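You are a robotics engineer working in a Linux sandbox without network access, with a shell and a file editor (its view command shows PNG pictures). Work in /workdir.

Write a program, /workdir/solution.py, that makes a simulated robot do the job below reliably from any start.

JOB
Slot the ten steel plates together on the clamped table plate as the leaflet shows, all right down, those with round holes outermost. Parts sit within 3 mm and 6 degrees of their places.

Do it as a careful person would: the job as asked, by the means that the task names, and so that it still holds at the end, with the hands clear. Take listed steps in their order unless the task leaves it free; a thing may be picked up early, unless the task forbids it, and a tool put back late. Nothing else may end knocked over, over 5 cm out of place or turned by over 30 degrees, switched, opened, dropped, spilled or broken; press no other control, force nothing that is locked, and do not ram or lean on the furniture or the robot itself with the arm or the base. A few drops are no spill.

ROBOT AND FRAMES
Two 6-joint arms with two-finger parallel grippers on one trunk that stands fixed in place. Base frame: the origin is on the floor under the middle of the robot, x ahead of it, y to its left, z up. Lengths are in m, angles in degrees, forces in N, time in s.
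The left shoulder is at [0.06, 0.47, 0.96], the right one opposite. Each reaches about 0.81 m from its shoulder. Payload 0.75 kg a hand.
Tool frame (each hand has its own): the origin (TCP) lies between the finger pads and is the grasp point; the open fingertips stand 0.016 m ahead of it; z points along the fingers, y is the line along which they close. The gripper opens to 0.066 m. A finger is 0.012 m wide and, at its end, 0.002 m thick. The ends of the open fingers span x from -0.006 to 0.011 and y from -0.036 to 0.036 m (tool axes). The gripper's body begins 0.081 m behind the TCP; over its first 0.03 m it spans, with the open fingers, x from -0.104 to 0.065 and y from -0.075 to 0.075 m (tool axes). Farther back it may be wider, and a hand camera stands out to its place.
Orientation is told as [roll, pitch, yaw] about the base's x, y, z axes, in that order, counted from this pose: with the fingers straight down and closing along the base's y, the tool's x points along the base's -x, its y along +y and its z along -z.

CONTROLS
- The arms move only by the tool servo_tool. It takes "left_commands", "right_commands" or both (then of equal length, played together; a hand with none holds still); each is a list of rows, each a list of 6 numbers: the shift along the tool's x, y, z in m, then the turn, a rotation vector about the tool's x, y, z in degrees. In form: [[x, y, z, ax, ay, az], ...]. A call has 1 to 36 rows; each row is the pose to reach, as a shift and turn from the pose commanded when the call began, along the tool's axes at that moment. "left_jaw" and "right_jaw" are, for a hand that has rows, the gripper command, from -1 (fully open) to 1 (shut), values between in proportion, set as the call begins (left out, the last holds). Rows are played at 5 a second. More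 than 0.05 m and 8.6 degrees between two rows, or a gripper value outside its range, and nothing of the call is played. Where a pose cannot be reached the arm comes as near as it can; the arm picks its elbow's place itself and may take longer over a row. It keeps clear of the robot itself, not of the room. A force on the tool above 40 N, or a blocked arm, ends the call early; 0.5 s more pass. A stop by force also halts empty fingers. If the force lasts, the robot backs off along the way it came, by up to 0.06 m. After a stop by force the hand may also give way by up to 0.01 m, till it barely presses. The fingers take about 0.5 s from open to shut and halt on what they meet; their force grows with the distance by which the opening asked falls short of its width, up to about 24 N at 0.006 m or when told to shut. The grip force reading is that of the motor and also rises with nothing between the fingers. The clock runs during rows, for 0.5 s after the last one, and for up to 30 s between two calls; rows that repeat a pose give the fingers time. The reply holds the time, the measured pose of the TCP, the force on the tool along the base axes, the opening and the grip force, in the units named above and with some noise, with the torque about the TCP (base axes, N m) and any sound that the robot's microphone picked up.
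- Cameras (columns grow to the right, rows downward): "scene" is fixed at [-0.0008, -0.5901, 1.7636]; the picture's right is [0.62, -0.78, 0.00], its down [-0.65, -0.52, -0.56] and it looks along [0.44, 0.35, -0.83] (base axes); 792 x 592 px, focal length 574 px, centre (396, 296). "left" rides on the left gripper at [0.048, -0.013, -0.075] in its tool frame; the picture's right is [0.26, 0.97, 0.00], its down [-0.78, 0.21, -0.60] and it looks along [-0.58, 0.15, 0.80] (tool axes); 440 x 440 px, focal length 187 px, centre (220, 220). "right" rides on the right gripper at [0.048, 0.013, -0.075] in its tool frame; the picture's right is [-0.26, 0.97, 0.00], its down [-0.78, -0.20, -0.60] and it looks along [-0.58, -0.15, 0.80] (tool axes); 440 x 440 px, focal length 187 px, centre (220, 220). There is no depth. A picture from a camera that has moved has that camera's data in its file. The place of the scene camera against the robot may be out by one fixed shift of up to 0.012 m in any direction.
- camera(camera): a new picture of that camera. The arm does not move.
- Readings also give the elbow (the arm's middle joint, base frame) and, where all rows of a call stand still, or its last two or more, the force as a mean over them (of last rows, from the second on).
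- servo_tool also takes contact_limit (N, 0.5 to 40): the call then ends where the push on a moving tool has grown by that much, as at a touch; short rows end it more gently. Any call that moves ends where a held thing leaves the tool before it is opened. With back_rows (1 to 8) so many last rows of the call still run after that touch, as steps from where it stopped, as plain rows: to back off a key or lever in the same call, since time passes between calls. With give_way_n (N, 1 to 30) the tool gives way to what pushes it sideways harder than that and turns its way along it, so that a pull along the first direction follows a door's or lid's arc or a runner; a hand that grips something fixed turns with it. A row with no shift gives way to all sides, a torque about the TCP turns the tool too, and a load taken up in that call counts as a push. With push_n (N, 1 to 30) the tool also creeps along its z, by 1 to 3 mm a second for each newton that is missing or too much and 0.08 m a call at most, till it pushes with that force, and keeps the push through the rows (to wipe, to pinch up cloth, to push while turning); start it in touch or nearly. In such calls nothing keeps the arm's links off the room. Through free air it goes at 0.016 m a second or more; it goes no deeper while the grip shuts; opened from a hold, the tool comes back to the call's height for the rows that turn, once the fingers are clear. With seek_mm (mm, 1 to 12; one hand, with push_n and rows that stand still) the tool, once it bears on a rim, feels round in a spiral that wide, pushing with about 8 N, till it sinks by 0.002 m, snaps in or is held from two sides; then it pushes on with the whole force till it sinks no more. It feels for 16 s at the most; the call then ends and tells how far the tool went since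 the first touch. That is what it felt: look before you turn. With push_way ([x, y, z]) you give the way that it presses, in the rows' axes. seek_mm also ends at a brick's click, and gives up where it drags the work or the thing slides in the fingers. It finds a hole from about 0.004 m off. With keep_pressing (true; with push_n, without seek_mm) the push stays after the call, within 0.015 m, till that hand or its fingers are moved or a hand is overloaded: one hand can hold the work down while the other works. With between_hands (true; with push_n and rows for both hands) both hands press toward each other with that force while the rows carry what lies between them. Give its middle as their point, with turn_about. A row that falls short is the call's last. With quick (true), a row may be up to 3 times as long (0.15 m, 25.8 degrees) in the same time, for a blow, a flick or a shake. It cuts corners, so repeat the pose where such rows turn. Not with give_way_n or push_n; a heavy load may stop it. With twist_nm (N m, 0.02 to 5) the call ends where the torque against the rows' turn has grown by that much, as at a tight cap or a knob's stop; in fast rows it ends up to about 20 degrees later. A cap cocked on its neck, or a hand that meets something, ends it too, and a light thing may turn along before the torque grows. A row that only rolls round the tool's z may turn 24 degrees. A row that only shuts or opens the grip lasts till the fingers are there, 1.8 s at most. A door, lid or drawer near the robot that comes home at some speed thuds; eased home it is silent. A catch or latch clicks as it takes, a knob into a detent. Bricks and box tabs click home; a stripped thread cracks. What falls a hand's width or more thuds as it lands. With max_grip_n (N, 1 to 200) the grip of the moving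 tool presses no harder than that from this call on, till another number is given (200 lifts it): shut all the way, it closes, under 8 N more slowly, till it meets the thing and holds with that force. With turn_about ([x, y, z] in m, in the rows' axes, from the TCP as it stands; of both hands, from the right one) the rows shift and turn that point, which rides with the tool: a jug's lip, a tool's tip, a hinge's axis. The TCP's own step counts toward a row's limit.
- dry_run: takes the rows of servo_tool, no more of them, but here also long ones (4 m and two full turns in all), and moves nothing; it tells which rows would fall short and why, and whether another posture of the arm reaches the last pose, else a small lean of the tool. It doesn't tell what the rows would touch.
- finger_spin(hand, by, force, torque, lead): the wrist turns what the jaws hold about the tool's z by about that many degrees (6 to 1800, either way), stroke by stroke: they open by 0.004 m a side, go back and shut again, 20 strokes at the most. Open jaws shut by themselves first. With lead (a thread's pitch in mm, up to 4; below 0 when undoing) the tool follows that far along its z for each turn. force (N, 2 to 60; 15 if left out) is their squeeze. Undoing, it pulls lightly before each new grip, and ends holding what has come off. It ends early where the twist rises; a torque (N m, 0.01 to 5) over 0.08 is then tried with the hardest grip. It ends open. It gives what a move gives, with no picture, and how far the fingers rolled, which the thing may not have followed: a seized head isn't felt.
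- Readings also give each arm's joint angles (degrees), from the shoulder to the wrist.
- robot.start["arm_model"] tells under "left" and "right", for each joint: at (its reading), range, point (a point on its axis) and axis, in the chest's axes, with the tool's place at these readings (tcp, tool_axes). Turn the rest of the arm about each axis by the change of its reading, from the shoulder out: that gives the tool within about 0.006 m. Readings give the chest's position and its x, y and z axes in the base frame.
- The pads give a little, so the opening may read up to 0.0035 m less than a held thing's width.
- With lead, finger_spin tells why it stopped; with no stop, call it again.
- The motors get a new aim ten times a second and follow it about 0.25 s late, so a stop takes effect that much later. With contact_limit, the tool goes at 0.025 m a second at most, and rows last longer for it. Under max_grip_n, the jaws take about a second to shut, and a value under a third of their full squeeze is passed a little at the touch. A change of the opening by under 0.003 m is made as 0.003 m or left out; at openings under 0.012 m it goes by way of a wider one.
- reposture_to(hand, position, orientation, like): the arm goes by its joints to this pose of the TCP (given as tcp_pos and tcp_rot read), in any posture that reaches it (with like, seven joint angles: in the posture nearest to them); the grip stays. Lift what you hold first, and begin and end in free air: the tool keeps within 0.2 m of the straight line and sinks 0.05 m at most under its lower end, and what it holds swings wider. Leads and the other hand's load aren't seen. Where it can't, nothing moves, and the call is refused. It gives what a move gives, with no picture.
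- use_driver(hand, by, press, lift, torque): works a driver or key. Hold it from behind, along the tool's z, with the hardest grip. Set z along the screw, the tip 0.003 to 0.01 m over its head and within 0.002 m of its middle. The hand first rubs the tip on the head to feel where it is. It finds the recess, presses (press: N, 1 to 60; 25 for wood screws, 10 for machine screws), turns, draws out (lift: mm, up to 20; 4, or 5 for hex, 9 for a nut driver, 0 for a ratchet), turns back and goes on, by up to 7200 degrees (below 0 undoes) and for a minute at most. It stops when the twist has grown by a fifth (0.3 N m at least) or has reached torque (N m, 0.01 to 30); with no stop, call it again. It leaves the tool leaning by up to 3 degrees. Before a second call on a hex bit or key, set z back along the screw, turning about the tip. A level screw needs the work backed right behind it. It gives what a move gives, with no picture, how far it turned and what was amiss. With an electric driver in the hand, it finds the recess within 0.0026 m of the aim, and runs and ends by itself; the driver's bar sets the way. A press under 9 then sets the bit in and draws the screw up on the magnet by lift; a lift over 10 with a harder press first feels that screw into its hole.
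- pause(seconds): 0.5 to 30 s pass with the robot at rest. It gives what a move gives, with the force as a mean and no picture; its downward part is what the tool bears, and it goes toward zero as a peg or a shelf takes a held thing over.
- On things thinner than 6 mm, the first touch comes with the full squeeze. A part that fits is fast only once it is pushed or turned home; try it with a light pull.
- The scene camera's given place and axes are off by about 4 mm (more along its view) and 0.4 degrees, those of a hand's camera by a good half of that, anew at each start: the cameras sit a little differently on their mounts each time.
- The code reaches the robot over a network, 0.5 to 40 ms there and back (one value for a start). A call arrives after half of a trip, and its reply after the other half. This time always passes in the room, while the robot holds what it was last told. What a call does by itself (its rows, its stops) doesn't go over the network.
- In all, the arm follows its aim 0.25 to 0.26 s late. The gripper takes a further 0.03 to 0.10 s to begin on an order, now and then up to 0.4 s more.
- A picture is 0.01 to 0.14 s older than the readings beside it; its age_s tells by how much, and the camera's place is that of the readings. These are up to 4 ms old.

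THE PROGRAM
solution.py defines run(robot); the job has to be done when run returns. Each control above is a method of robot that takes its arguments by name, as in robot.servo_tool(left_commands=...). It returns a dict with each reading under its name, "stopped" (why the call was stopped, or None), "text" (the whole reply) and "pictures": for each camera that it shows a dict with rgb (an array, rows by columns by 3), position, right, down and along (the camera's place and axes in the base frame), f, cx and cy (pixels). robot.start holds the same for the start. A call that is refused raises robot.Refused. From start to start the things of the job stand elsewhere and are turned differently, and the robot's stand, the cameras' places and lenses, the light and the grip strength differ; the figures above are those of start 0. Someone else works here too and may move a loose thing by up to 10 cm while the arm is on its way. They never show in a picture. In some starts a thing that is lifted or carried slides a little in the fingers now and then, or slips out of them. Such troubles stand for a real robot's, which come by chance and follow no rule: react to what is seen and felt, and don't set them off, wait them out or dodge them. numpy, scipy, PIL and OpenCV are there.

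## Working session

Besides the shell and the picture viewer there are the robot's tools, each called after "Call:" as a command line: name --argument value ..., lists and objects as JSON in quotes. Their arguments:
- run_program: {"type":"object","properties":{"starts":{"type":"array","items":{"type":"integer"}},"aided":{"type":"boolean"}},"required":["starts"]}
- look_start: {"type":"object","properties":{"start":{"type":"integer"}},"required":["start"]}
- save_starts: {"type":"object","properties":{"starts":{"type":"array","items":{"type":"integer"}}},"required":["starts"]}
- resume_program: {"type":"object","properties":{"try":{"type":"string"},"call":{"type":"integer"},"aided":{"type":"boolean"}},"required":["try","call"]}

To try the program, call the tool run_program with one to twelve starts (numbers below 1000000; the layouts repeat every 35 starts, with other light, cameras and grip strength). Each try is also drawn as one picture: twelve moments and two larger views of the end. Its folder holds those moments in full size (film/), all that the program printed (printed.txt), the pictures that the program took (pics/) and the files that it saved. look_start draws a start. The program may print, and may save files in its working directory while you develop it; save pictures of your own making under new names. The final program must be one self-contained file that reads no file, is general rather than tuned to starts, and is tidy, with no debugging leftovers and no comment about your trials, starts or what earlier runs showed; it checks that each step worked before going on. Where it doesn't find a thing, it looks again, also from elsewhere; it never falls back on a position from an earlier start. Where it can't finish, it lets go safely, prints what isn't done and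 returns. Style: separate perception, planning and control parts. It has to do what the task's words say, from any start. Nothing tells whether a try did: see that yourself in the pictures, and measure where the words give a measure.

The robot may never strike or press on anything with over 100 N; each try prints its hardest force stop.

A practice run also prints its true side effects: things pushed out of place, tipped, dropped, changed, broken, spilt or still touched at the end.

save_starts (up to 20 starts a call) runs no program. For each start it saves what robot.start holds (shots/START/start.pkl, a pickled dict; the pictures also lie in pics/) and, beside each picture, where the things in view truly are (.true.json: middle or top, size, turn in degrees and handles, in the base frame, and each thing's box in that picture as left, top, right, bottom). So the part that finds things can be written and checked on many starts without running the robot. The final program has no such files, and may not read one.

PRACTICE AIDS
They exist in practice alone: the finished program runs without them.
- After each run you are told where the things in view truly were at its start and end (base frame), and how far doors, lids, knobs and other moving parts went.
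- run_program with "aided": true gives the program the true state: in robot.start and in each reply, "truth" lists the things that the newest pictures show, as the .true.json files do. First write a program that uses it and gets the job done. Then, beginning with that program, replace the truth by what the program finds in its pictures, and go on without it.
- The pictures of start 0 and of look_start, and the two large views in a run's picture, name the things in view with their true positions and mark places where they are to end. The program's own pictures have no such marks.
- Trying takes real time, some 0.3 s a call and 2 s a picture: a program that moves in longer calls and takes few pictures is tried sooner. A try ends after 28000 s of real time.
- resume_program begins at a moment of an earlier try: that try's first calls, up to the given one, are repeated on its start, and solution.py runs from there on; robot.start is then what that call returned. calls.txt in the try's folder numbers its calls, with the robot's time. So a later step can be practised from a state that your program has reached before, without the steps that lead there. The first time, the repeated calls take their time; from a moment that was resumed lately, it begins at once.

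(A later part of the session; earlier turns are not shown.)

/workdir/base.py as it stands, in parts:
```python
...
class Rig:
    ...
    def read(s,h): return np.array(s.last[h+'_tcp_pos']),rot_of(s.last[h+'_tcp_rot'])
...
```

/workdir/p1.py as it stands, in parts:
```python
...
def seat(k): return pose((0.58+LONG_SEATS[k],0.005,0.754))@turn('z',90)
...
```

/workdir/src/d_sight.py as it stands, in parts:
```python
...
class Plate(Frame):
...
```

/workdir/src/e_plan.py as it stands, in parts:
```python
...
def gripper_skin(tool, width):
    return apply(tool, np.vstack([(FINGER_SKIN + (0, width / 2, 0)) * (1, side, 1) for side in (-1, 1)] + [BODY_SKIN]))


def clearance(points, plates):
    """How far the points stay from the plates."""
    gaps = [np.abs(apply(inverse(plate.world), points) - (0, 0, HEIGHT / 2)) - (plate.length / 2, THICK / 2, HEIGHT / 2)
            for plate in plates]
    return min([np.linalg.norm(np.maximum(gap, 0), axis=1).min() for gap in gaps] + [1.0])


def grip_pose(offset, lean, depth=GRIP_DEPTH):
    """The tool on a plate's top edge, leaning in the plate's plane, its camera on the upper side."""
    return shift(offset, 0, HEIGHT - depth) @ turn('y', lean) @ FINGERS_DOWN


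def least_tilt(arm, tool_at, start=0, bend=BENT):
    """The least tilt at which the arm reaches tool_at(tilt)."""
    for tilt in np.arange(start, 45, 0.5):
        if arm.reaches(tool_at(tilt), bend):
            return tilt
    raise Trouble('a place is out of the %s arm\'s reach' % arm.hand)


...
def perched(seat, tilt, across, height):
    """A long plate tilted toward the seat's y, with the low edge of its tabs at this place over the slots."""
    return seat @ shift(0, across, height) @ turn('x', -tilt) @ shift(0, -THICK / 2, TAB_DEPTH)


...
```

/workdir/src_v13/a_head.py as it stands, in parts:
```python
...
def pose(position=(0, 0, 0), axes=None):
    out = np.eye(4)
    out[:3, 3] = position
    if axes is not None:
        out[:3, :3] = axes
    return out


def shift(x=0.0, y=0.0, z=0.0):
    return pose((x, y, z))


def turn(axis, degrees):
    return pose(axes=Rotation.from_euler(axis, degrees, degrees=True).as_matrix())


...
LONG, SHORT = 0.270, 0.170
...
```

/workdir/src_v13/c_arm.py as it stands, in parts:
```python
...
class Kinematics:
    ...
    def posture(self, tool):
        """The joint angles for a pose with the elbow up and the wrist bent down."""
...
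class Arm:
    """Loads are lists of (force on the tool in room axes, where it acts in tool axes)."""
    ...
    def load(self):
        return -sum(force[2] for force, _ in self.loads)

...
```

```bash
cd /workdir; head -c 29000 src/f_job.py
```

```text
# ======================================================================================
# Control: a hand at work on a plate, with the other hand's camera looking on
# ======================================================================================
class Hand:
    CARRY, GAP = 0.085, 0.020
    PERCH, PROPPED = 14, 9

    def __init__(self, arm, sight):
        self.arm, self.sight = arm, sight
        self.helper = None
        self.plate = None
        self.pads = np.eye(4)
        self.watching = False

    # ---- seeing -----------------------------------------------------------------------
    @property
    def place(self):
        return self.arm.tool @ self.plate.local

    @property
    def grip(self):
        return inverse(self.plate.local)

    def watch(self, seat):
        self.arm.swing(watch_pose(self.arm, seat, self.helper.arm.tool, self.helper.plate))
        self.watching = True

    def rest(self):
        self.arm.swing(rest_pose(self.arm))
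        if self.arm.width < OPEN - 0.005:
            self.arm.set_jaw(OPEN)
        self.watching = False

    @property
    def eyes(self):
        return [self.arm] + [self.helper.arm] * self.helper.watching

    def see_held(self):
        """Measure how the plate lies in the fingers; it may have slid."""
        plate = self.plate
        pad = apply(self.grip, (0, 0, 0.005))
        for mm, degrees in (((2, 1.5, 2), (1.5, 1.5, 0.7)), ((8, 1.5, 6), (1.5, 10, 0.7))):
            before = plate.local
            if self.sight.look(self.eyes, plate, about(pad, spread(np.array(mm), np.array(degrees)))) > SEEN:
                return
            plate.local = before
        raise Trouble('the plate is not seen in the %s hand' % self.arm.hand)

    def see_standing(self, plate, mm=(1.5, 1.5, 3), degrees=(4, 1.5, 1)):
        return self.sight.look(self.eyes, plate, spread(np.array(mm), np.array(degrees)))

    # ---- moving a held plate ----------------------------------------------------------
    def loads(self, support=0.0):
        """The plate's weight, less what it rests on bears."""
        return [((support - self.plate.shape.weight) * UP, apply(self.plate.local, (0, 0, HEIGHT / 2)))]

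    def bring(self, *places, support=0.0, touching=False, **options):
        self.arm.move(*[place @ self.grip for place in places], loads=self.loads(support),
                      free=not (support or touching), **options)

    def braced(self, place_at):
        """The place_at(tilt) that the arm reaches with its shoulder at rest."""
        return place_at(braced_tilt(self.arm, lambda tilt: place_at(tilt) @ self.grip))

    def steer(self, place_at, speed=0.02, **options):
        """Move a long plate with the shoulder at rest, since it cannot lift it this far out. The tilt gives way."""
        self.bring(self.braced(place_at), speed=speed, braced=True, **options)

    def offsets(self, place):
        """How far the plate's lower corners are from where they would be in this place: along, across, up."""
        corners = [(x, 0, 0) for x in (-0.075, 0.075)]
        return apply(inverse(place) @ self.place, corners) - corners

    def carry(self, place, tilt=0, bend=BENT, rubbing=False):
        """Lift the plate out and carry it over the others to above this place."""
        arm, start = self.arm, self.place
        strong = self.plate.length == SHORT or arm.can_raise(self.loads())
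        top = self.sight.table.world[2, 3] + self.CARRY if strong else start[2, 3] + HEIGHT + TAB_DEPTH + 0.014

        def raised(spot, height):
            return shift(z=height - spot[2, 3]) @ spot

        way = [raised(start, start[2, 3] + 0.032), raised(start, top)]
        if strong and not rubbing:
            self.bring(in_reach(arm, way[0], self.grip), speed=0.04, touching=True)
            self.bring(in_reach(arm, way[1], self.grip), speed=0.1)
        else:
            for spot in way:
                self.steer(tilting(arm, spot, rubbing * HEIGHT / 2), 0.04, touching=True)
        if strong:
            self.bring(in_reach(arm, raised(place, top), self.grip, tilt, bend), speed=0.12)
        else:
            for spot in (between(start, place, 0.5), place):
                self.steer(tilting(arm, raised(spot, top)), 0.12, touching=True)

    def show(self, seat):
        self.helper.watch(seat)
        self.see_held()
        self.pads = shift(0, apply(self.plate.local, apply(self.grip, (0, 0, 0.005)) * (1, 0, 1))[1], 0)

    # ---- taking and letting go --------------------------------------------------------
    def reach_for(self, plate, grip, bend=BENT, pivot=0.0):
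        """Bring the open fingers down astride a plate's top edge."""
        arm, grip = self.arm, grip @ inverse(self.pads)

        def above(height):
            return in_reach(arm, shift(z=height) @ plate.world, grip, 0, bend, pivot) @ grip

        if np.linalg.norm(difference(arm.tool, above(0.09))[3:]) > 45 * DEG:
            arm.swing(above(0.11))
        arm.move(above(0.09), above(0.04), speed=0.15, jaw=self.GAP)
        for height in (0.02, 0.0):
            if self.sight.look([arm], plate, spread(1.0, 0.5), steady=True) < SEEN:
                raise Trouble('the plate is not where it was')
            arm.move(above(height), speed=0.04)

    def close_on(self, plate):
        self.arm.set_jaw(0)
        if not 0.002 < self.arm.width < 0.006:
            raise Trouble('the %s hand did not get hold of the plate' % self.arm.hand)
        self.sight.update_hands()
        plate.attach(self.sight.hands[self.arm])
        pad = apply(inverse(plate.local), (0, 0, 0.005)) * (1, 0, 1)
        swing = Rotation.align_vectors([(0, np.sign(plate.local[1, 1]), 0)], [plate.local[:3, 1]])[0].as_matrix()
        plate.local = pose(apply(self.pads, (0, 0, 0.005)), swing @ plate.local[:3, :3]) @ pose(-pad)
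        self.plate = plate

    def let_go(self):
        self.sight.update_hands()
        self.plate.attach(None)
        self.plate = None
        self.arm.set_jaw(FORK)
        self.arm.loads = []

    def rise(self, place, height, **options):
        """Raise the empty hand, tilting it about a plate's place if the reach calls for it."""
        grip = inverse(place) @ self.arm.tool
        self.arm.move(in_reach(self.arm, shift(z=height) @ place, grip, 0, STRETCHED) @ grip, **options)

    def withdraw(self, plate):
        self.rise(plate.world, 0.04, speed=0.04, jaw=self.GAP - 0.003)

    # ---- long plates ------------------------------------------------------------------
    def set_down(self, spot, bend):
        """Stand a long plate on the low edges of its tabs, tilted toward the robot."""
        def hovering(tilt):
            return perched(spot, tilt, 0, 0.016)

        tilt = least_tilt(self.arm, lambda tilt: hovering(tilt) @ self.grip, self.PERCH, bend)
        if self.arm.bends(hovering(tilt) @ self.grip)[0] > self.arm.angles[1]:
            self.bring(hovering(tilt), speed=0.04)
        else:
            self.steer(hovering, 0.04)
        self.see_held()
        self.steer(lambda tilt: perched(spot, tilt, 0.0005, 0.006))
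        self.creep(spot, 0.0005, 0.006)
        self.steer(lambda tilt: perched(spot, tilt, 0.0005, 0), support=self.plate.shape.weight)

    def tabs_in(self, seat):
        edges = tab_edges(self.place, seat)
        return edges[:, 2].max() < -0.0018 and np.abs(edges[:, 1]).max() < 0.004

    def creep(self, seat, across, height=None):
        """Edge the tabs' low edges to this far across their slots: at a height, or sliding on what bears them."""
        for _ in range(8):
            edges = tab_edges(self.place, seat)
            level = height or edges[:, 2].mean() - 0.0001
            miss = edges - TAB_EDGES * (1, 0, 0) - (0, across, level)
            if (np.abs(miss) < (0.0006, 0.0006, 0.003)).all() or edges[:, 2].max() < -0.003:
                return
            self.arm.nudge(self.braced(lambda tilt: perched(seat, tilt, across, level)) @ self.grip)

    def drag_in(self, seat):
        """Draw the tabs across their slots until both have dropped in."""
        for attempt in range(8):
            edges = tab_edges(self.place, seat)
            if edges[:, 1].max() > 0.0027 or abs(edges[:, 0].mean()) > 0.0013 or attempt % 3 == 2:
                self.creep(seat, 0.0)
            self.creep(seat, 0.0026)
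            across = np.clip(tab_edges(self.place, seat)[:, 1].mean(), 0.001, 0.003)
            self.steer(lambda tilt: perched(seat, tilt, across, -0.0035), support=self.plate.shape.weight + 1)
            self.see_held()
            if self.tabs_in(seat):
                return
        raise Trouble('the tabs of a long plate did not go into their slots')

    def fork(self, tips, lean, speed=0.015):
        """Move the open fingers astride a long plate, with the shoulder at rest."""
        arm, back = self.arm, inverse(self.pads)
        tools = [fork_pose(tip, lean, braced_tilt(arm, lambda tilt: fork_pose(tip, lean, tilt) @ back)) @ back
                 for tip in tips]
        arm.move(*tools, speed=speed, free=False, braced=True)
        for _ in range(4):
            if abs(arm.tool[2, 3] - tools[-1][2, 3]) > 0.0025:
                arm.nudge(tools[-1])

    def stand_up(self, plate, offset, lean):
        """Push a plate that leans in its slots upright with the open fingers, so that it sinks in."""
        across = 0.002 if tilt_of(plate.world) > 0 else 0.006
        for _ in range(5):
            self.fork([fork_tip(plate.seat, offset, lean, across, 0.013)], lean)
            plate.local = plate.seat
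            self.see_standing(plate)
            if abs(tilt_of(plate.world)) < 3:
                break
            across -= 0.0005 * tilt_of(plate.world)
        self.withdraw(plate)

    def shift_grip(self, seat, old, new, lean):
        """Let the plate lean lightly on one finger, which glides along it like a ski, and take it near its end."""
        arm, plate = self.arm, self.plate
        self.see_held()
        self.let_go()
        for offsets in ([old], np.linspace(old, new, 4)[1:]):
            plate.local = perched(footing(plate.world, seat), self.PROPPED, 0, 0)
            self.fork([fork_tip(plate.world, offset, lean, THICK / 2, 0.016) @ turn('z', 9) for offset in offsets],
                      lean, 0.02)
            if self.see_standing(plate, (3, 1.5, 1), (3, 0.5, 1)) < SEEN:
                raise Trouble('a long plate got away from the fingers')
        spot, grip = footing(plate.world, seat), grip_pose(new, lean, 0) @ inverse(self.pads)
        plate.local = perched(spot, braced_tilt(arm, lambda tilt: perched(spot, tilt, 0, 0) @ grip), 0, 0)
        arm.move(plate.world @ grip @ shift(0, -0.002, 0), speed=0.015, free=False, braced=True)
        self.close_on(plate)
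        self.see_held()

    def slide_home(self, seat):
        for along in (0.035, 0.005):
            self.steer(lambda tilt: perched(seat @ shift(along), tilt, 0, 0), support=self.plate.shape.weight)
        self.see_held()

    # ---- short plates -----------------------------------------------------------------
    def align(self, place, tolerance):
        for _ in range(5):
            self.bring(place, speed=0.025)
            if (np.abs(self.offsets(place)) < tolerance).all():
                break

    def pass_level(self, place, level, tolerance):
        """Lower the plate past a level at which edges meet, gently enough to leave the grip as it is."""
        for _ in range(5):
            self.bring(shift(z=level + 0.013) @ place, speed=0.04, touching=True)
            self.see_held()
            self.align(shift(z=level + 0.005) @ place, tolerance)
            self.bring(shift(z=level - 0.005) @ place, speed=0.015, support=0.5)
            self.see_held()
            if self.offsets(place)[:, 2].max() > level - 0.002:
                self.bring(shift(z=level - 0.007) @ place, speed=0.015, support=self.plate.shape.weight)
                self.see_held()
            if self.offsets(place)[:, 2].max() < level - 0.002:
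                return
        raise Trouble('a short plate did not go down')

    def release_height(self, place):
        others = [plate for plate in self.sight.plates if plate is not self.plate]
        return next(height for height in np.arange(0, 0.05, 0.002)
                    if clearance(gripper_skin(shift(z=height) @ place @ self.grip, FORK), others) > 0.003)

    def park(self, station):
        """Hang a short plate across the long ones, between their slots."""
        place = in_reach(self.arm, station, self.grip, 0, WELL_BENT, HEIGHT / 2)
        self.pass_level(place, HEIGHT / 2, (0.0008, 0.003, 0.003))
        self.bring(shift(z=self.release_height(place)) @ place, speed=0.02, support=self.plate.shape.weight / 2)
        plate, aside = self.plate, apply(inverse(station) @ self.place, (0, 0, HEIGHT / 2))[1]
        self.let_go()
        plate.local = station @ shift(0, aside, 0)
        self.withdraw(plate)
        self.see_standing(plate, (1, 3, 2), (0.5, 1, 1.5))

    def slot_in(self, seat):
        """Lower a short plate into the long ones' slots, as far as the fingers have room, and let it go."""
        for level in (HEIGHT, HEIGHT / 2):
            self.pass_level(seat, level, (0.0008, 0.0008, 0.003))
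        self.bring(shift(z=self.release_height(seat)) @ seat, speed=0.02, support=self.plate.shape.weight / 2)
        plate = self.plate
        self.let_go()
        plate.local = plate.seat = seat
        self.withdraw(plate)
        self.see_standing(plate, (1, 1, 6), (0.7, 1, 0.5))
```

```bash
cd /workdir; cat mk.sh; cat dbg.py; cat exp_common.py; echo ------; cat exp7.py; echo -----; cat exp6.py; ls; ls runs
```

```text
#!/bin/bash
cat src/a_head.py src/b_track.py src/c_arm.py src/d_sight.py src/e_plan.py src/f_job.py dbg.py exp_common.py "$@" > solution.py
def draw_fit(view, parts, solids, scale=2, lift=0.7):
    im=cv2.resize((255*(view.rgb/255.)**lift).astype(np.uint8),None,fx=scale,fy=scale,interpolation=cv2.INTER_CUBIC)
    cs,_=cv2.findContours(cv2.resize(view.hidden,None,fx=scale,fy=scale,interpolation=0),cv2.RETR_LIST,cv2.CHAIN_APPROX_SIMPLE)
    cv2.drawContours(im,cs,-1,(0,150,255),1)
    for p in parts:
        o=Outline(view,p,solids)
        if not len(o): continue
        px=o.drawn()[1]; s=o.support()
        for (u,v),w in zip((px+0.5)*scale,s):
            u=int(u);v=int(v); im[v:v+1+(scale>2),u:u+1+(scale>2)]=(0,255,0) if w>0.35 else (255,0,0)
    return im

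import pickle,time
np.set_printoptions(suppress=True,linewidth=200,precision=2)
LOG=open('log.txt','w')
def say(*a): print(*a,file=LOG,flush=True)
def fmt(d): return np.round(d*np.r_[[1000]*3,[1/DEG]*3],1)
def wdiff(a,b): return np.r_[b[:3,3]-a[:3,3],Rotation.from_matrix(b[:3,:3]@a[:3,:3].T).as_rotvec()]
COUNT=[0]; SEAT=[]; DATA=[]
_look=Sight.look
def look(s,arms,plate=None,covariance=None,**kw):
    t0=time.time(); r=_look(s,arms,plate,covariance,**kw); n=COUNT[0]; COUNT[0]+=1
    txt='#%d '%n
    for a,v in zip(arms,s.last.views):
        h=s.hands[a]
        txt+=' %s surprise %s sup %.2f'%(a.hand[0],fmt(wdiff(h.expected,h.local)),support(v,[p for p in s.parts if p is not plate],s.parts))
        cv2.imwrite('f%03d_%s.png'%(n,a.hand),draw_fit(v,s.parts,s.parts)[...,::-1])
    if plate: txt+='\n      plate moved %s sup %s'%(fmt(difference(plate.expected,plate.local)),np.array([support(v,[plate],s.parts) for v in s.last.views]))+(' off %s tabs %s'%(fmt(difference(SEAT[0],plate.world)),(tab_edges(plate.world,SEAT[0])[:,1:]*1000).round(1).tolist()) if SEAT else '')
    say(txt,'t %.1f'%(time.time()-t0)); return r
Sight.look=look
_move=Arm.move
def move(a,*T,**kw):
    _move(a,*T,**kw); say('   go',a.hand[0],fmt(wdiff(T[-1],a.tool)),'q',np.degrees(a.angles).round(0),'F',a.reply[a.hand+'_wrist_force'],'w',a.width)
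Arm.move=move
_track=Arm.track
def track(a,path,loads,braced=False,**kw):
    q0=a.angles; way=_track(a,path,loads,braced,**kw); q=a.angles
    DATA.append(dict(hand=a.hand,q0=q0,q=q,goal=path[-1],cmd=a.kinematics.solve(a.command,q)[0],way=way,loads=loads,path=path,bias=a.lag_bias.copy(),F=a.reply[a.hand+'_wrist_force']))
    pickle.dump(DATA,open('data.pkl','wb')); return way
Arm.track=track
def traced(cls,name):
    f=getattr(cls,name)
    def g(*a,**k): say('>',name); return f(*a,**k)
    setattr(cls,name,g)
for n in 'reach_for carry let_go withdraw set_down drag_in shift_grip slide_home creep stand_up slot_in park pass_level align'.split(): traced(Hand,n)
def stub(s):
    s.table=Frame(pose((0.58,0.005,0.754)),shape=TABLE_SHAPE)
    s.plates=[Plate(pose((x,0.31,0.748))@turn('z',90),LONG,bool(h)) for x,h in zip((0.502,0.554,0.606,0.658),(0,1,1,0))]
    s.plates+=[Plate(pose((0.58,-0.185-0.046*k,0.748))@turn('z',180),SHORT,k in (2,4)) for k in range(6)]
def tell(robot,plate):
    r=robot.camera(camera='scene'); c=apply(plate.world,(0,0,0.022 if plate.length==LONG else 0.025))
    T=[t for t in r.get('truth') or [] if t['name'][:4] in('long','shor')]
    if T:
        t=min(T,key=lambda t:np.linalg.norm(t['centre']-c)); say('   TRUTH',t['name'],t['centre'],t['yaw'],t['tilt'],t['foot_top_z'],'mine',c*1000,'tilt %.1f'%(np.arccos(plate.world[2,2])/DEG))

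_nudge=Arm.nudge
def nudge(a,T):
    _nudge(a,T); say('     nudge',fmt(wdiff(T,a.tool)),'F',a.reply[a.hand+'_wrist_force'])
Arm.nudge=nudge
class Recorder:
    def __init__(s,robot): s.robot=robot; s.start=robot.start; s.Refused=robot.Refused; s.calls=[]
    def __getattr__(s,name):
        f=getattr(s.robot,name)
        def g(**kw):
            r=f(**kw); keep={k:v for k,v in r.items() if k not in('pictures','text','truth')}
            if name=='camera': keep['pictures']={k:dict(p,rgb=cv2.imencode('.png',np.ascontiguousarray(p['rgb']))[1]) for k,p in r['pictures'].items()}
            s.calls.append((name,kw,keep))
            if r.get('stopped'): say('   STOPPED call',len(s.calls),r['text'][:400])
            return r
        return g
def run(robot):
    robot=Recorder(robot)
    try: run2(robot)
    except Exception as e:
        import traceback; say(' / '.join(f.name for f in traceback.extract_tb(e.__traceback__)),repr(e)); print(repr(e))
        if not isinstance(e,Trouble): say(traceback.format_exc())
    pickle.dump((robot.start,robot.calls),open('replay.pkl','wb'))
------
def run2(robot):
    L,R=Arm(robot,'left'),Arm(robot,'right'); S=Sight(robot,[L,R]); stub(S)
    HL,HR=Hand(L,S),Hand(R,S); HL.helper,HR.helper=HR,HL
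    seats=[S.table.world@shift(x)@turn('z',90) for x in LONG_SEATS]
    HL.rest(); HR.rest(); done=[]
    robot.camera(camera='scene'); robot.camera(camera='left'); robot.camera(camera='right')
    for p,k in ((S.plates[3],2),(S.plates[2],3)):
        seat=seats[k]; SEAT[:]=[seat]; offset,lean=0.03 if k==3 else 0.02,32
        say('=== plate',p.world[:3,3],'to',seat[:3,3])
        stop=seat@shift(0.07 if k==3 else 0)
        HL.reach_for(p,grip_pose(offset,lean)); HL.close_on(p); HL.carry(stop,HL.PERCH); HL.show(seat); tell(robot,p)
        HL.set_down(stop,STRETCHED if k==3 else BENT)
        if k==3: HL.shift_grip(seat,offset,0.105,lean); offset=0.105; HL.slide_home(seat)
        HL.drag_in(seat)
        HL.let_go(); p.seat=seat; HL.stand_up(p,offset,lean); done.append(p)
        for _ in range(4):
            S.look(HL.eyes); S.measure_leans(done); say('   LEANS',np.array([tilt_of(o.world) for o in done]))
            o=max(done,key=lambda o:abs(tilt_of(o.world)))
            if abs(tilt_of(o.world))<3.5: break
            HL.reach_for(o,grip_pose(0.105,lean,-0.002)); L.set_jaw(FORK); HL.stand_up(o,0.105,lean)
        tell(robot,p)
        HR.rest(); HL.rise(seat,0.05)
    HL.rest()
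-----
def run2(robot):
    L,R=Arm(robot,'left'),Arm(robot,'right'); S=Sight(robot,[L,R]); stub(S)
    HL,HR=Hand(L,S),Hand(R,S); HL.helper,HR.helper=HR,HL
    seats=[S.table.world@shift(x)@turn('z',90) for x in LONG_SEATS]
    HL.rest(); HR.rest(); done=[]
    for p,k in ((S.plates[3],2),(S.plates[0],1),(S.plates[2],3),(S.plates[1],0)):
        seat=seats[k]; SEAT[:]=[seat]; offset,lean=0.02,32
        say('=== plate',p.world[:3,3],'to',seat[:3,3])
        stop=seat@shift(0.085 if k==3 else 0)
        HL.reach_for(p,grip_pose(offset,lean)); HL.close_on(p); HL.carry(stop,HL.PERCH); HL.show(seat); tell(robot,p)
        HL.set_down(stop,STRETCHED if k==3 else BENT)
        if k==3: offset=0.105; HL.slide_on(seat,grip_pose(offset,lean,-0.002))
        HL.drag_in(seat)
        HL.let_go(); p.seat=seat; HL.stand_up(p,offset,lean); done.append(p)
        for _ in range(4):
            S.look(HL.eyes); S.measure_leans(done); say('   LEANS',[round(tilt_of(o),1) for o in done])
            o=max(done,key=lambda o:abs(tilt_of(o)))
            if abs(tilt_of(o))<3.5: break
            HL.reach_for(o,grip_pose(0.105,lean,-0.002)); L.set_jaw(FORK); HL.stand_up(o,0.105,lean)
        tell(robot,p)
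        HR.rest(); HL.rise(seat,0.05)
    seats=[S.table.world@shift(0,y)@turn('z',180) for y in SHORT_SEATS]
    station=S.table.world@shift(0,0,0.025)@turn('z',180)
    HL.rest()
    for p,k,lean in ((S.plates[9],1,26),(S.plates[7],4,32),(S.plates[5],3,36),(S.plates[4],2,42),(S.plates[6],5,34),(S.plates[8],0,26)):
        say('=== plate',p.world[:3,3],'to',k)
        H=HR; SEAT[:]=[seats[k]]
        H.reach_for(p,grip_pose(0.046,lean)); H.close_on(p)
        if k>2:
            SEAT[:]=[station]
            H.carry(station,0,WELL_BENT); H.show(station); H.park(station); tell(robot,p); HL.rest(); H.rise(station,0.05); H.rest()
            H=HL; SEAT[:]=[seats[k]]
            H.reach_for(p,grip_pose(0.046,40),WELL_BENT,HEIGHT/2); H.close_on(p)
        H.carry(seats[k]); H.show(seats[k]); H.slot_in(seats[k]); tell(robot,p)
        H.helper.rest(); H.rise(seats[k],0.05)
        if k>2: H.rest()
    HR.rest()
an3.py
an4.py
an5.py
an6.py
an7.py
an8.py
base.py
dbg.py
exp1.py
exp2.py
exp3.py
exp4.py
exp5.py
exp6.py
exp7.py
exp8.py
exp9.py
exp_common.py
fit1.py
fit2.py
lay.py
log.txt
m1.py
mk.sh
mont.py
p1.py
p2.py
p3.py
pics
runs
shots
solution.py
src
src_v13
start0
t1.py
t2.py
t3.py
t4.py
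util.py
v
002_start1
004_start2
005_start2
006_start2
006_start3
006_start4
007_start2
008_start2
009_start2
010_start2
010_start5
010_start6
011_start2
011_start3
011_start4
012_start2
012_start3
012_start4
013_start2
013_start3
013_start4
013_start7
013_start8
013_start9
014_start3
014_start4
014_start7
014_start8
015_start10
015_start11
015_start12
015_start4
016_start10
016_start11
017_start10
018_start10
019_start10
020_start10
020_start11
```

View /workdir/start0/pics/000_scene.png

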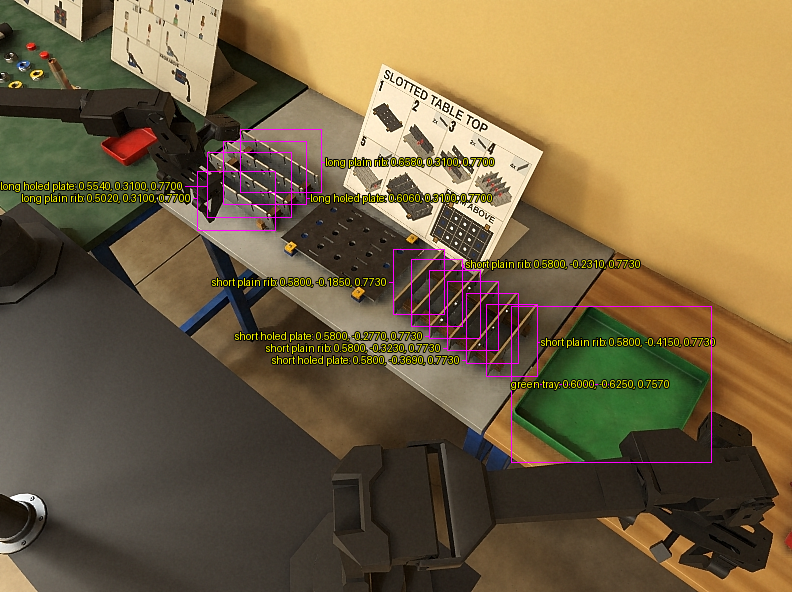

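```bash
cd /workdir; cat > base.py.new <<'E'
E
rm base.py.new; cat base.py; cat lay.py | head -30; sed -n '/=== plate \[0.61/,$p' runs/015_start12/log.txt | cut -c1-200 | head -70
```

```text
import numpy as np, pickle
from scipy.spatial.transform import Rotation as Rot
R0=np.diag([-1.,1.,-1.])
def rot_of(rpy): return Rot.from_euler('xyz',rpy,degrees=True).as_matrix()@R0
def rpy_of(R): return Rot.from_matrix(R@R0.T).as_euler('xyz',degrees=True)
def Rx(a): return Rot.from_euler('x',a,degrees=True).as_matrix()
def Ry(a): return Rot.from_euler('y',a,degrees=True).as_matrix()
def Rz(a): return Rot.from_euler('z',a,degrees=True).as_matrix()
np.set_printoptions(suppress=True,linewidth=200)
class Kin:
    def __init__(s,m,chest):
        k=[0,1,3,4,5,6]; s.k=k
        s.q0=np.radians(np.array(m['at'])[k]); s.ax=np.array(m['axis'])[k]; s.ax/=np.linalg.norm(s.ax,axis=1)[:,None]
        s.pt=np.array(m['point'])[k]+chest; s.tcp=np.array(m['tcp'])+chest; s.R=Rot.from_matrix(np.array(m['tool_axes']).T).as_matrix()
        s.lim=np.radians(np.array(m['range'])[k])
    def fk(s,q):
        R=np.eye(3); t=np.zeros(3); A=[];P=[]
        for i in range(6):
            A.append(R@s.ax[i]); P.append(R@s.pt[i]+t)
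            Q=Rot.from_rotvec(s.ax[i]*(q[i]-s.q0[i])).as_matrix()
            t=t+R@(s.pt[i]-Q@s.pt[i]); R=R@Q
        p=R@s.tcp+t; A=np.array(A)
        return p,R@s.R,np.vstack([np.cross(A,p-np.array(P)).T,A.T])
    def ik(s,p,R,q):
        q=np.array(q,float)
        for _ in range(60):
            a,Q,J=s.fk(q); e=np.r_[p-a,Rot.from_matrix(R@Q.T).as_rotvec()]
            if np.abs(e).max()<1e-6: break
            d=np.linalg.solve(J.T@J+1e-5*np.eye(6),J.T@e); q+=d*min(1,0.3/np.abs(d).max())
        return q
class Rig:
    def __init__(s,robot):
        s.r=robot; s.last=robot.start; s.log=[]
        s.cmd={h:s.read(h) for h in ('left','right')}
        s.kin={h:Kin(robot.start['arm_model'][h],np.array(robot.start['chest position'])) for h in ('left','right')} if 'arm_model' in robot.start else None
    def read(s,h): return np.array(s.last[h+'_tcp_pos']),rot_of(s.last[h+'_tcp_rot'])
    def q(s,h): return np.radians(np.array(s.last[h+'_joint angles'])[[0,1,3,4,5,6]])
    def rows(s,h,p,R,step=0.03,ang=7.,n=None):
        p0,Rc=s.cmd[h]
        d=Rc.T@(np.asarray(p)-p0); w=Rot.from_matrix(Rc.T@R).as_rotvec(degrees=True)
        n=n or max(1,int(np.ceil(max(np.linalg.norm(d)/step,np.linalg.norm(w)/ang))))
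        return [list(map(float,np.r_[d,w]*(i+1)/n)) for i in range(n)]
    def note(s,h,tag=''):
        p,R=s.cmd[h]; q,Q=s.read(h)
        qm=s.kin[h].ik(q,Q,s.q(h)); qc=s.kin[h].ik(p,R,qm)
        print(tag,h[0],s.last['time_s'],'c',np.round(p,4),'e',((q-p)*1000).round(1),Rot.from_matrix(Q@R.T).as_rotvec(degrees=True).round(1),'dq',np.degrees(qm-qc).round(2),'q',np.degrees(qm).round(1),'F',s.last[h+'_wrist_force'],'w',s.last[h+'_width'],s.last['stopped'] or '')
        s.log.append((tag,h,dict(cmd=s.cmd[h],**{k:v for k,v in s.last.items() if k!='pictures'})))
    def move(s,h,p,R,jaw=None,step=0.03,ang=7.,hold=1,tag='',**kw):
        rows=s.rows(h,p,R,step,ang); rows+=[rows[-1]]*hold
        a={h+'_commands':rows}
        if jaw is not None: a[h+'_jaw']=jaw
        s.last=s.r.servo_tool(**a,**kw); s.cmd[h]=(np.array(p,float),R); s.note(h,tag)
        return s.last
    def goto(s,h,p,R,tag='goto',**kw):
        s.last=s.r.reposture_to(hand=h,position=list(map(float,p)),orientation=list(map(float,rpy_of(R))),**kw); s.cmd[h]=(np.array(p,float),R); s.note(h,tag)
    def pause(s,h,t): s.last=s.r.pause(seconds=t); s.note(h,'pause')
    def shot(s,c,tag=''):
        r=s.r.camera(camera=c); s.log.append((tag,c,dict(r,state={k:v for k,v in s.last.items() if k!='pictures'}))); return r
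    def save(s): pickle.dump(s.log,open('log.pkl','wb'))
import pickle,json,os,numpy as np
for s in sorted(int(x) for x in os.listdir('shots')):
    d=pickle.load(open(f'shots/{s}/start.pkl','rb'))
    t=json.load(open(f'shots/{s}/pics/000_scene.true.json'))['things']
    p=d['pictures']['scene']
    print(s,'cam',p['position'],p['f'],p['rgb'].shape,'hand f',d['pictures']['left']['f'],d['pictures']['right']['f'],d['left_tcp_pos'],d['right_tcp_pos'],d['chest position'])
    L=sorted([x for x in t if 'long' in x['name']],key=lambda x:x['centre'][0])
    S=sorted([x for x in t if 'short' in x['name']],key=lambda x:-x['centre'][1])
    print('   L',[(x['name'].split()[1][0],x['centre'],x['yaw']) for x in L], L[0]['size'])
    print('   S',[(x['name'].split()[1][0],x['centre'],x['yaw']) for x in S], S[0]['size'])
    print('   O',[(x['name'],x['centre'],x['yaw']) for x in t if x not in L and x not in S])
=== plate [0.61 0.31 0.75] to [0.66 0.01 0.75]
> reach_for
   go l [ 0.8  0.4  4.8 -0.1 -0.9 -0. ] q [ 2. 50. 60. 35. 73. 79.] F [4.2, 0.0, 3.3] w 0.0198
#7  l surprise [-0.1  0.3 -0.1  0.2  0.1 -0.2] sup 0.70
      plate moved [ 0.  -0.1  0.1 -0.1 -0.1 -0. ] sup [0.6] off [305.   48.9  -5.9  -0.1  -0.1  -0. ] tabs [[50.9, -12.0], [50.8, -11.8]] t 1.6
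   go l [ 0.7  1.   2.8 -0.  -0.7  0. ] q [ 2. 52. 61. 36. 70. 78.] F [4.5, 0.2, 2.8] w 0.0198
#8  l surprise [-0.  -0.1 -0.2  0.   0.1 -0.1] sup 0.70
      plate moved [-0.1  0.1  0.2  0.1  0.1  0. ] sup [0.57] off [305.   48.9  -5.7  -0.1   0.   -0. ] tabs [[50.9, -11.7], [50.9, -11.7]] t 1.5
   go l [ 0.3 -0.9  0.1 -0.  -0.2 -0.1] q [ 2. 54. 61. 36. 69. 77.] F [-15.0, 1.4, 1.9] w 0.0198
> carry
   go l [ 0.9 -0.2 -1.5 -0.1  0.4 -0.1] q [ 2. 52. 59. 35. 73. 80.] F [-2.7, 0.4, -9.4] w 0.004
   go l [-1.3  1.  -1.5  0.2  0.5 -0.2] q [ 2. 47. 57. 34. 79. 84.] F [-1.1, -0.5, -9.4] w 0.004
   go l [ 1.5 -0.6  3.1 -0.5 -0.2  0.1] q [ 26.  58.  37.  27.  57. 100.] F [-21.2, 10.7, -4.3] w 0.004
#9  l surprise [-1.   0.3  0.1  0.2  0.1 -0.2] sup 0.66 r surprise [ 2.2 -3.7  0.   0.3 -0.3 -0.3] sup 0.74
      plate moved [ 1.   0.1 -1.8  0.2 -1.9  0.1] sup [0.63 0.64] off [ 70.5  -1.   86.5 -20.   -1.5   0.3] tabs [[-1.7, 79.0], [-0.7, 81.4]] t 2.5
   TRUTH long holed plate [0.648, 0.075, 0.861] -89.0 20 [0.831, 0.892] mine [648.53  74.92 861.22] tilt 20.0
> set_down
   go l [ 0.3 -0.9 -0.2  0.1  0.1  0.1] q [25. 68. 30. 31. 58. 99.] F [-24.0, 9.8, -1.1] w 0.004
#10  l surprise [-0.3  0.  -0.4  0.2 -0.   0. ] sup 0.69 r surprise [ 0.5  1.3  0.4  0.3 -0.2  0.2] sup 0.75
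      plate moved [ 0.3 -0.1  0.1 -0.1 -0.   0.1] sup [0.66 0.76] off [ 69.6  -0.3  21.6 -16.   -0.3   0.1] tabs [[-0.2, 15.1], [0.1, 15.6]] t 2.6
   go l [ 2.  -2.7  9.3 -0.6 -0.6  0.1] q [25. 68. 31. 32. 56. 98.] F [-0.4, 0.4, -1.1] w 0.004
> creep
     nudge [ 3.7 -0.9  6.4 -0.4 -0.7  0.3] F [7.1, -2.1, -2.3]
     nudge [-0.5  0.4 -2.5 -0.1 -0.1 -0. ] F [-13.7, 6.0, -3.1]
   go l [-0.2  0.3 -0.6 -0.3 -0.3 -0.2] q [25. 67. 34. 32. 54. 95.] F [18.5, -7.5, 2.9] w 0.004
> shift_grip
#11  l surprise [ 0.1 -0.2  0.4  0.1  0.1 -0.1] sup 0.70 r surprise [-0.2  0.   0.2 -0.  -0.   0. ] sup 0.74
      plate moved [ 0.2 -0.  -0.3 -0.1 -0.4 -0.1] sup [0.7  0.65] off [ 70.    0.2   5.9 -17.1  -0.2  -0.2] tabs [[0.6, -0.6], [0.2, -0.2]] t 2.6
> let_go
   go l [ 1.3 -0.9  3.6 -0.2 -0.4 -0.1] q [ 25.  67.  32.  27.  52. 109.] F [9.6, -4.4, -2.9] w 0.013
     nudge [ 0.5  0.2 -1.1  0.  -0.2  0. ] F [-0.3, -0.2, -2.9]
#12  l surprise [ 0.1 -0.8  0.3 -0.  -0.  -0. ] sup 0.65 r surprise [ 0.2  0.  -0.1 -0.   0.  -0. ] sup 0.75
      plate moved [ 0.1 -2.9  1.6  0.2 -0.1  0.4] sup [0.59 0.5 ] off [70.2 -3.3  8.2 -8.8 -0.   0.2] tabs [[-2.4, 2.0], [-2.0, 2.0]] t 2.5
   go l [ 0.5  0.7 -2.8  0.3 -0.   0. ] q [ 17.  68.  32.  32.  65. 105.] F [-7.9, 1.8, -4.0] w 0.013
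     nudge [ 0.2  0.5 -2.3 -0.   0.1  0. ] F [-2.5, 0.9, -3.4]
#13  l surprise [ 0.6  0.4  0.   0.2 -0.   0. ] sup 0.67 r surprise [-0. -0. -0.  0. -0.  0.] sup 0.75
      plate moved [-0.   2.4 -0.2  8.7 -0.2 -0. ] sup [0.53 0.65] off [70.1 -1.   5.7 -0.3 -0.2  0.2] tabs [[0.8, -0.5], [1.2, -0.1]] t 2.4
   go l [ 2.   0.   5.9 -0.1 -0.9 -0.1] q [17. 68. 29. 32. 68. 96.] F [5.0, -1.0, -4.4] w 0.013
#14  l surprise [ 0.1 -0.3 -0.1  0.1  0.1  0. ] sup 0.67 r surprise [ 0.  0. -0.  0. -0.  0.] sup 0.75
      plate moved [-0.2  0.6 -0.4  0.3  0.  -0.2] sup [0.62 0.7 ] off [69.9 -3.2  5.9 -8.4 -0.2 -0.4] tabs [[-1.8, -0.5], [-2.5, -0.1]] t 2.4
> slide_home
   go l [ 1.   1.5  1.2  0.3 -0.1  0.1] q [21. 68. 29. 30. 64. 99.] F [6.4, -1.4, 1.0] w 0.0037
   go l [ 1.4  5.7 -0.9  0.2  0.3  0.4] q [ 23.  67.  31.  29.  59. 100.] F [7.2, 0.3, 4.6] w 0.0037
#15  l surprise [ 0.2 -0.   0.3  0.1 -0.1 -0. ] sup 0.71 r surprise [-0.2  0.1  0.1  0.  -0.  -0. ] sup 0.75
      plate moved [-0.1 -1.4  0.3 -0.8  0.2  0.5] sup [0.67 0.72] off [ 10.9  -4.    5.7 -14.7  -0.1   0.9] tabs [[-4.3, -0.6], [-2.8, -0.6]] t 2.5
> drag_in
> creep
     nudge [3.  8.3 0.1 0.1 0.6 0.6] F [2.6, 2.2, 5.4]
     nudge [1.2 3.8 0.3 0.4 0.4 0.2] F [3.5, 1.6, 2.7]
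     nudge [-1.  -0.8 -0.2  0.  -0.1 -0.3] F [12.3, -2.6, 1.7]
     nudge [-1.  -0.9 -0.1  0.1  0.2  0. ] F [8.1, -2.3, 1.0]
     nudge [-1.  -0.9  0.3  0.1  0.2  0. ] F [7.9, -1.5, -0.1]
     nudge [-0.1 -0.7 -0.3 -0.1 -0.1 -0.2] F [7.5, -1.6, 2.2]
     nudge [-0.1 -0.6 -0.4 -0.2 -0.1 -0.1] F [9.6, -2.0, 0.7]
     nudge [-0.2 -0.4 -1.2 -0.1  0.  -0. ] F [11.6, -3.4, 1.5]
> creep
   go l [ 0.1 -0.3 -0.8  0.3 -0.1 -0. ] q [25. 67. 32. 29. 57. 99.] F [-8.3, 2.1, 0.3] w 0.0037
#16  l surprise [ 0.1 -0.1 -0.1  0.  -0.1 -0. ] sup 0.70 r surprise [ 0.3 -0.1 -0.2  0.   0.   0. ] sup 0.74
      plate moved [-0.1  0.   0.7  0.2  0.4  0.1] sup [0.65 0.73] off [ -0.2   0.6   2.1 -15.8   0.   -0. ] tabs [[0.9, -4.2], [0.8, -4.3]] t 2.6
> let_go
> stand_up
   go l [ 0.2  0.   3.4  0.1 -0.2 -0.3] q [25. 67. 34. 29. 51. 95.] F [5.4, -2.3, 0.4] w 0.0127
     nudge [ 0.3  0.9 -0.2  0.2 -0.1  0.1] F [1.2, -0.4, 0.7]
#17  l surprise [-0.3 -0.2  0.2 -0.   0.  -0.1] sup 0.71 r surprise [-0.1  0.   0.1 -0.   0.   0. ] sup 0.75
      plate moved [-0.2 -0.1  0.   2.5 -0.  -0. ] sup [0.72 0.63] off [-0.2 -0.1  0.   2.5 -0.  -0. ] tabs [[2.2, -5.9], [2.2, -5.8]] t 2.5
> withdraw
   go l [-1.2  1.1 -2.9  0.2  0.4  0. ] q [25. 64. 34. 27. 54. 98.] F [-3.6, 1.0, -5.7] w 0.0168
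#18  l surprise [-0.1 -0.2  0.4 -0.  -0.   0. ] sup 0.55 r surprise [-0.1 -0.   0.   0.  -0.   0. ] sup 0.61 t 2.4
   LEANS [-0. -0.]
   TRUTH long holed plate [0.655, 0.005, 0.776] -90.0 0 [0.749, 0.804] mine [655.   5. 776.] tilt 0.0
```

```bash
cd /workdir; cat > off.py <<'E'
import pickle,sys
src=''.join(open('src/%s.py'%n).read() for n in 'a_head b_track c_arm d_sight e_plan f_job'.split())
exec(src)
np.set_printoptions(suppress=True,linewidth=200,precision=2)
class Fake:
    def __init__(s,n): s.start=pickle.load(open('shots/%d/start.pkl'%n,'rb'))
E
cat > t5.py <<'E'
exec(open('off.py').read())
r=Fake(2); L,R=Arm(r,'left'),Arm(r,'right')
print(np.degrees(L.kinematics.limits), L.kinematics.links, L.kinematics.wrist, L.kinematics.shoulder)
table=pose((0.58,0.005,0.754)); seat=table@shift(0.075)@turn('z',90)
rib=Plate(table@shift(0.025)@turn('z',90),LONG,False)
for stop in (0,0.02,0.04,0.07):
  for lean in (25,32,40,48,55):
    out=[]
    for arm,g in ((L,grip_pose(0.03,lean)),(R,turn('z',180)@grip_pose(0.118,lean))):
      for bend in (29,36):
        try:
            f=lambda t: perched(seat@shift(stop),t,0,0)@g
            t=least_tilt(arm,f,0,bend); T=f(t)
            out.append('%4.1f cl %2.0f z %3.0f q %s'%(t,1000*clearance(gripper_skin(T,0.013),[rib]),1000*(gripper_skin(T,0.013)[:,2].min()-0.754),np.degrees(arm.kinematics.posture(T))[[1,3,4]].round()))
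        except Trouble: out.append('none')
    print(stop,lean,' | '.join(out))
E
python3 t5.py
```

```text
[[-175.  175.]
 [-104.   70.]
 [   2.  178.]
 [-175.  175.]
 [-105.  126.]
 [-175.  175.]] [0.31 0.3 ] [-0.  -0.  -0.2] [0.06 0.47 0.96]
0 25 31.0 cl  0 z  26 q [67.  6. 38.] | 31.0 cl  0 z  26 q [67.  6. 38.] | 16.5 cl 11 z  31 q [67. 18. 57.] | 18.0 cl  9 z  30 q [65. 18. 53.]
0 32 28.5 cl  0 z  27 q [67. 21. 38.] | 28.5 cl  0 z  27 q [67. 21. 38.] | 15.0 cl 12 z  32 q [67. 28. 56.] | 16.5 cl 11 z  31 q [65. 28. 52.]
0 40 28.0 cl  0 z  28 q [67. 38. 36.] | 28.0 cl  0 z  28 q [67. 38. 36.] | 14.5 cl 12 z  33 q [67. 40. 54.] | 14.5 cl 12 z  33 q [67. 40. 54.]
0 48 29.5 cl  0 z  19 q [67. 57. 35.] | 29.5 cl  0 z  19 q [67. 57. 35.] | 15.0 cl 12 z  30 q [67. 52. 54.] | 15.0 cl 12 z  30 q [67. 52. 54.]
0 55 34.5 cl  0 z   2 q [67. 76. 36.] | 34.5 cl  0 z   2 q [67. 76. 36.] | 17.5 cl  9 z  11 q [67. 64. 53.] | 17.5 cl  9 z  11 q [67. 64. 53.]
0.02 25 26.5 cl  0 z  28 q [67. 11. 44.] | 27.5 cl  0 z  27 q [66. 10. 41.] | 19.5 cl  6 z  30 q [67. 16. 53.] | 21.0 cl  4 z  30 q [65. 16. 49.]
0.02 32 24.5 cl  0 z  29 q [67. 23. 43.] | 25.0 cl  0 z  28 q [66. 23. 42.] | 18.0 cl  6 z  31 q [67. 27. 52.] | 19.0 cl  5 z  31 q [66. 27. 49.]
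0.02 40 23.5 cl  0 z  30 q [67. 38. 42.] | 23.5 cl  0 z  30 q [67. 38. 42.] | 17.0 cl  5 z  32 q [67. 39. 51.] | 17.5 cl  5 z  32 q [67. 39. 50.]
0.02 48 25.0 cl  0 z  22 q [67. 55. 41.] | 25.0 cl  0 z  22 q [67. 55. 41.] | 18.0 cl  3 z  28 q [67. 53. 50.] | 18.0 cl  3 z  28 q [67. 53. 50.]
0.02 55 28.5 cl  0 z   4 q [67. 70. 41.] | 28.5 cl  0 z   4 q [67. 70. 41.] | 20.5 cl  0 z  10 q [67. 65. 49.] | 20.5 cl  0 z  10 q [67. 65. 49.]
0.04 25 22.5 cl  2 z  29 q [67. 14. 49.] | 24.0 cl  1 z  28 q [65. 13. 45.] | 23.0 cl  2 z  29 q [67. 13. 48.] | 24.0 cl  1 z  28 q [66. 13. 46.]
0.04 32 21.0 cl  3 z  30 q [67. 25. 47.] | 21.5 cl  2 z  30 q [66. 25. 46.] | 21.0 cl  3 z  30 q [67. 25. 48.] | 22.0 cl  2 z  30 q [66. 25. 45.]
0.04 40 20.0 cl  1 z  31 q [67. 39. 47.] | 20.0 cl  1 z  31 q [67. 39. 47.] | 20.5 cl  1 z  31 q [67. 39. 46.] | 20.5 cl  1 z  31 q [67. 39. 46.]
0.04 48 21.0 cl  0 z  24 q [67. 53. 46.] | 21.0 cl  0 z  24 q [67. 53. 46.] | 21.5 cl  0 z  26 q [67. 54. 45.] | 21.5 cl  0 z  26 q [67. 54. 45.]
0.04 55 24.0 cl  0 z   6 q [67. 67. 46.] | 24.0 cl  0 z   6 q [67. 67. 46.] | 24.5 cl  0 z   8 q [67. 67. 45.] | 24.5 cl  0 z   8 q [67. 67. 45.]
0.07 25 18.0 cl  8 z  30 q [67. 17. 55.] | 19.5 cl  6 z  30 q [64. 17. 51.] | 29.0 cl  0 z  27 q [67.  8. 41.] | 29.5 cl  0 z  26 q [67.  8. 40.]
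0.07 32 16.0 cl  9 z  32 q [67. 27. 55.] | 17.5 cl  7 z  31 q [65. 28. 51.] | 27.0 cl  0 z  28 q [67. 22. 40.] | 27.0 cl  0 z  28 q [67. 22. 40.]
0.07 40 15.5 cl  8 z  32 q [67. 40. 53.] | 15.5 cl  8 z  32 q [67. 40. 53.] | 26.0 cl  0 z  29 q [67. 38. 39.] | 26.0 cl  0 z  29 q [67. 38. 39.]
0.07 48 16.5 cl  6 z  26 q [67. 52. 51.] | 16.5 cl  6 z  26 q [67. 52. 51.] | 27.5 cl  0 z  23 q [67. 56. 38.] | 27.5 cl  0 z  23 q [67. 56. 38.]
0.07 55 19.0 cl  2 z   9 q [67. 64. 51.] | 19.0 cl  2 z   9 q [67. 64. 51.] | 32.0 cl  0 z   5 q [67. 74. 38.] | 32.0 cl  0 z   5 q [67. 74. 38.]
```

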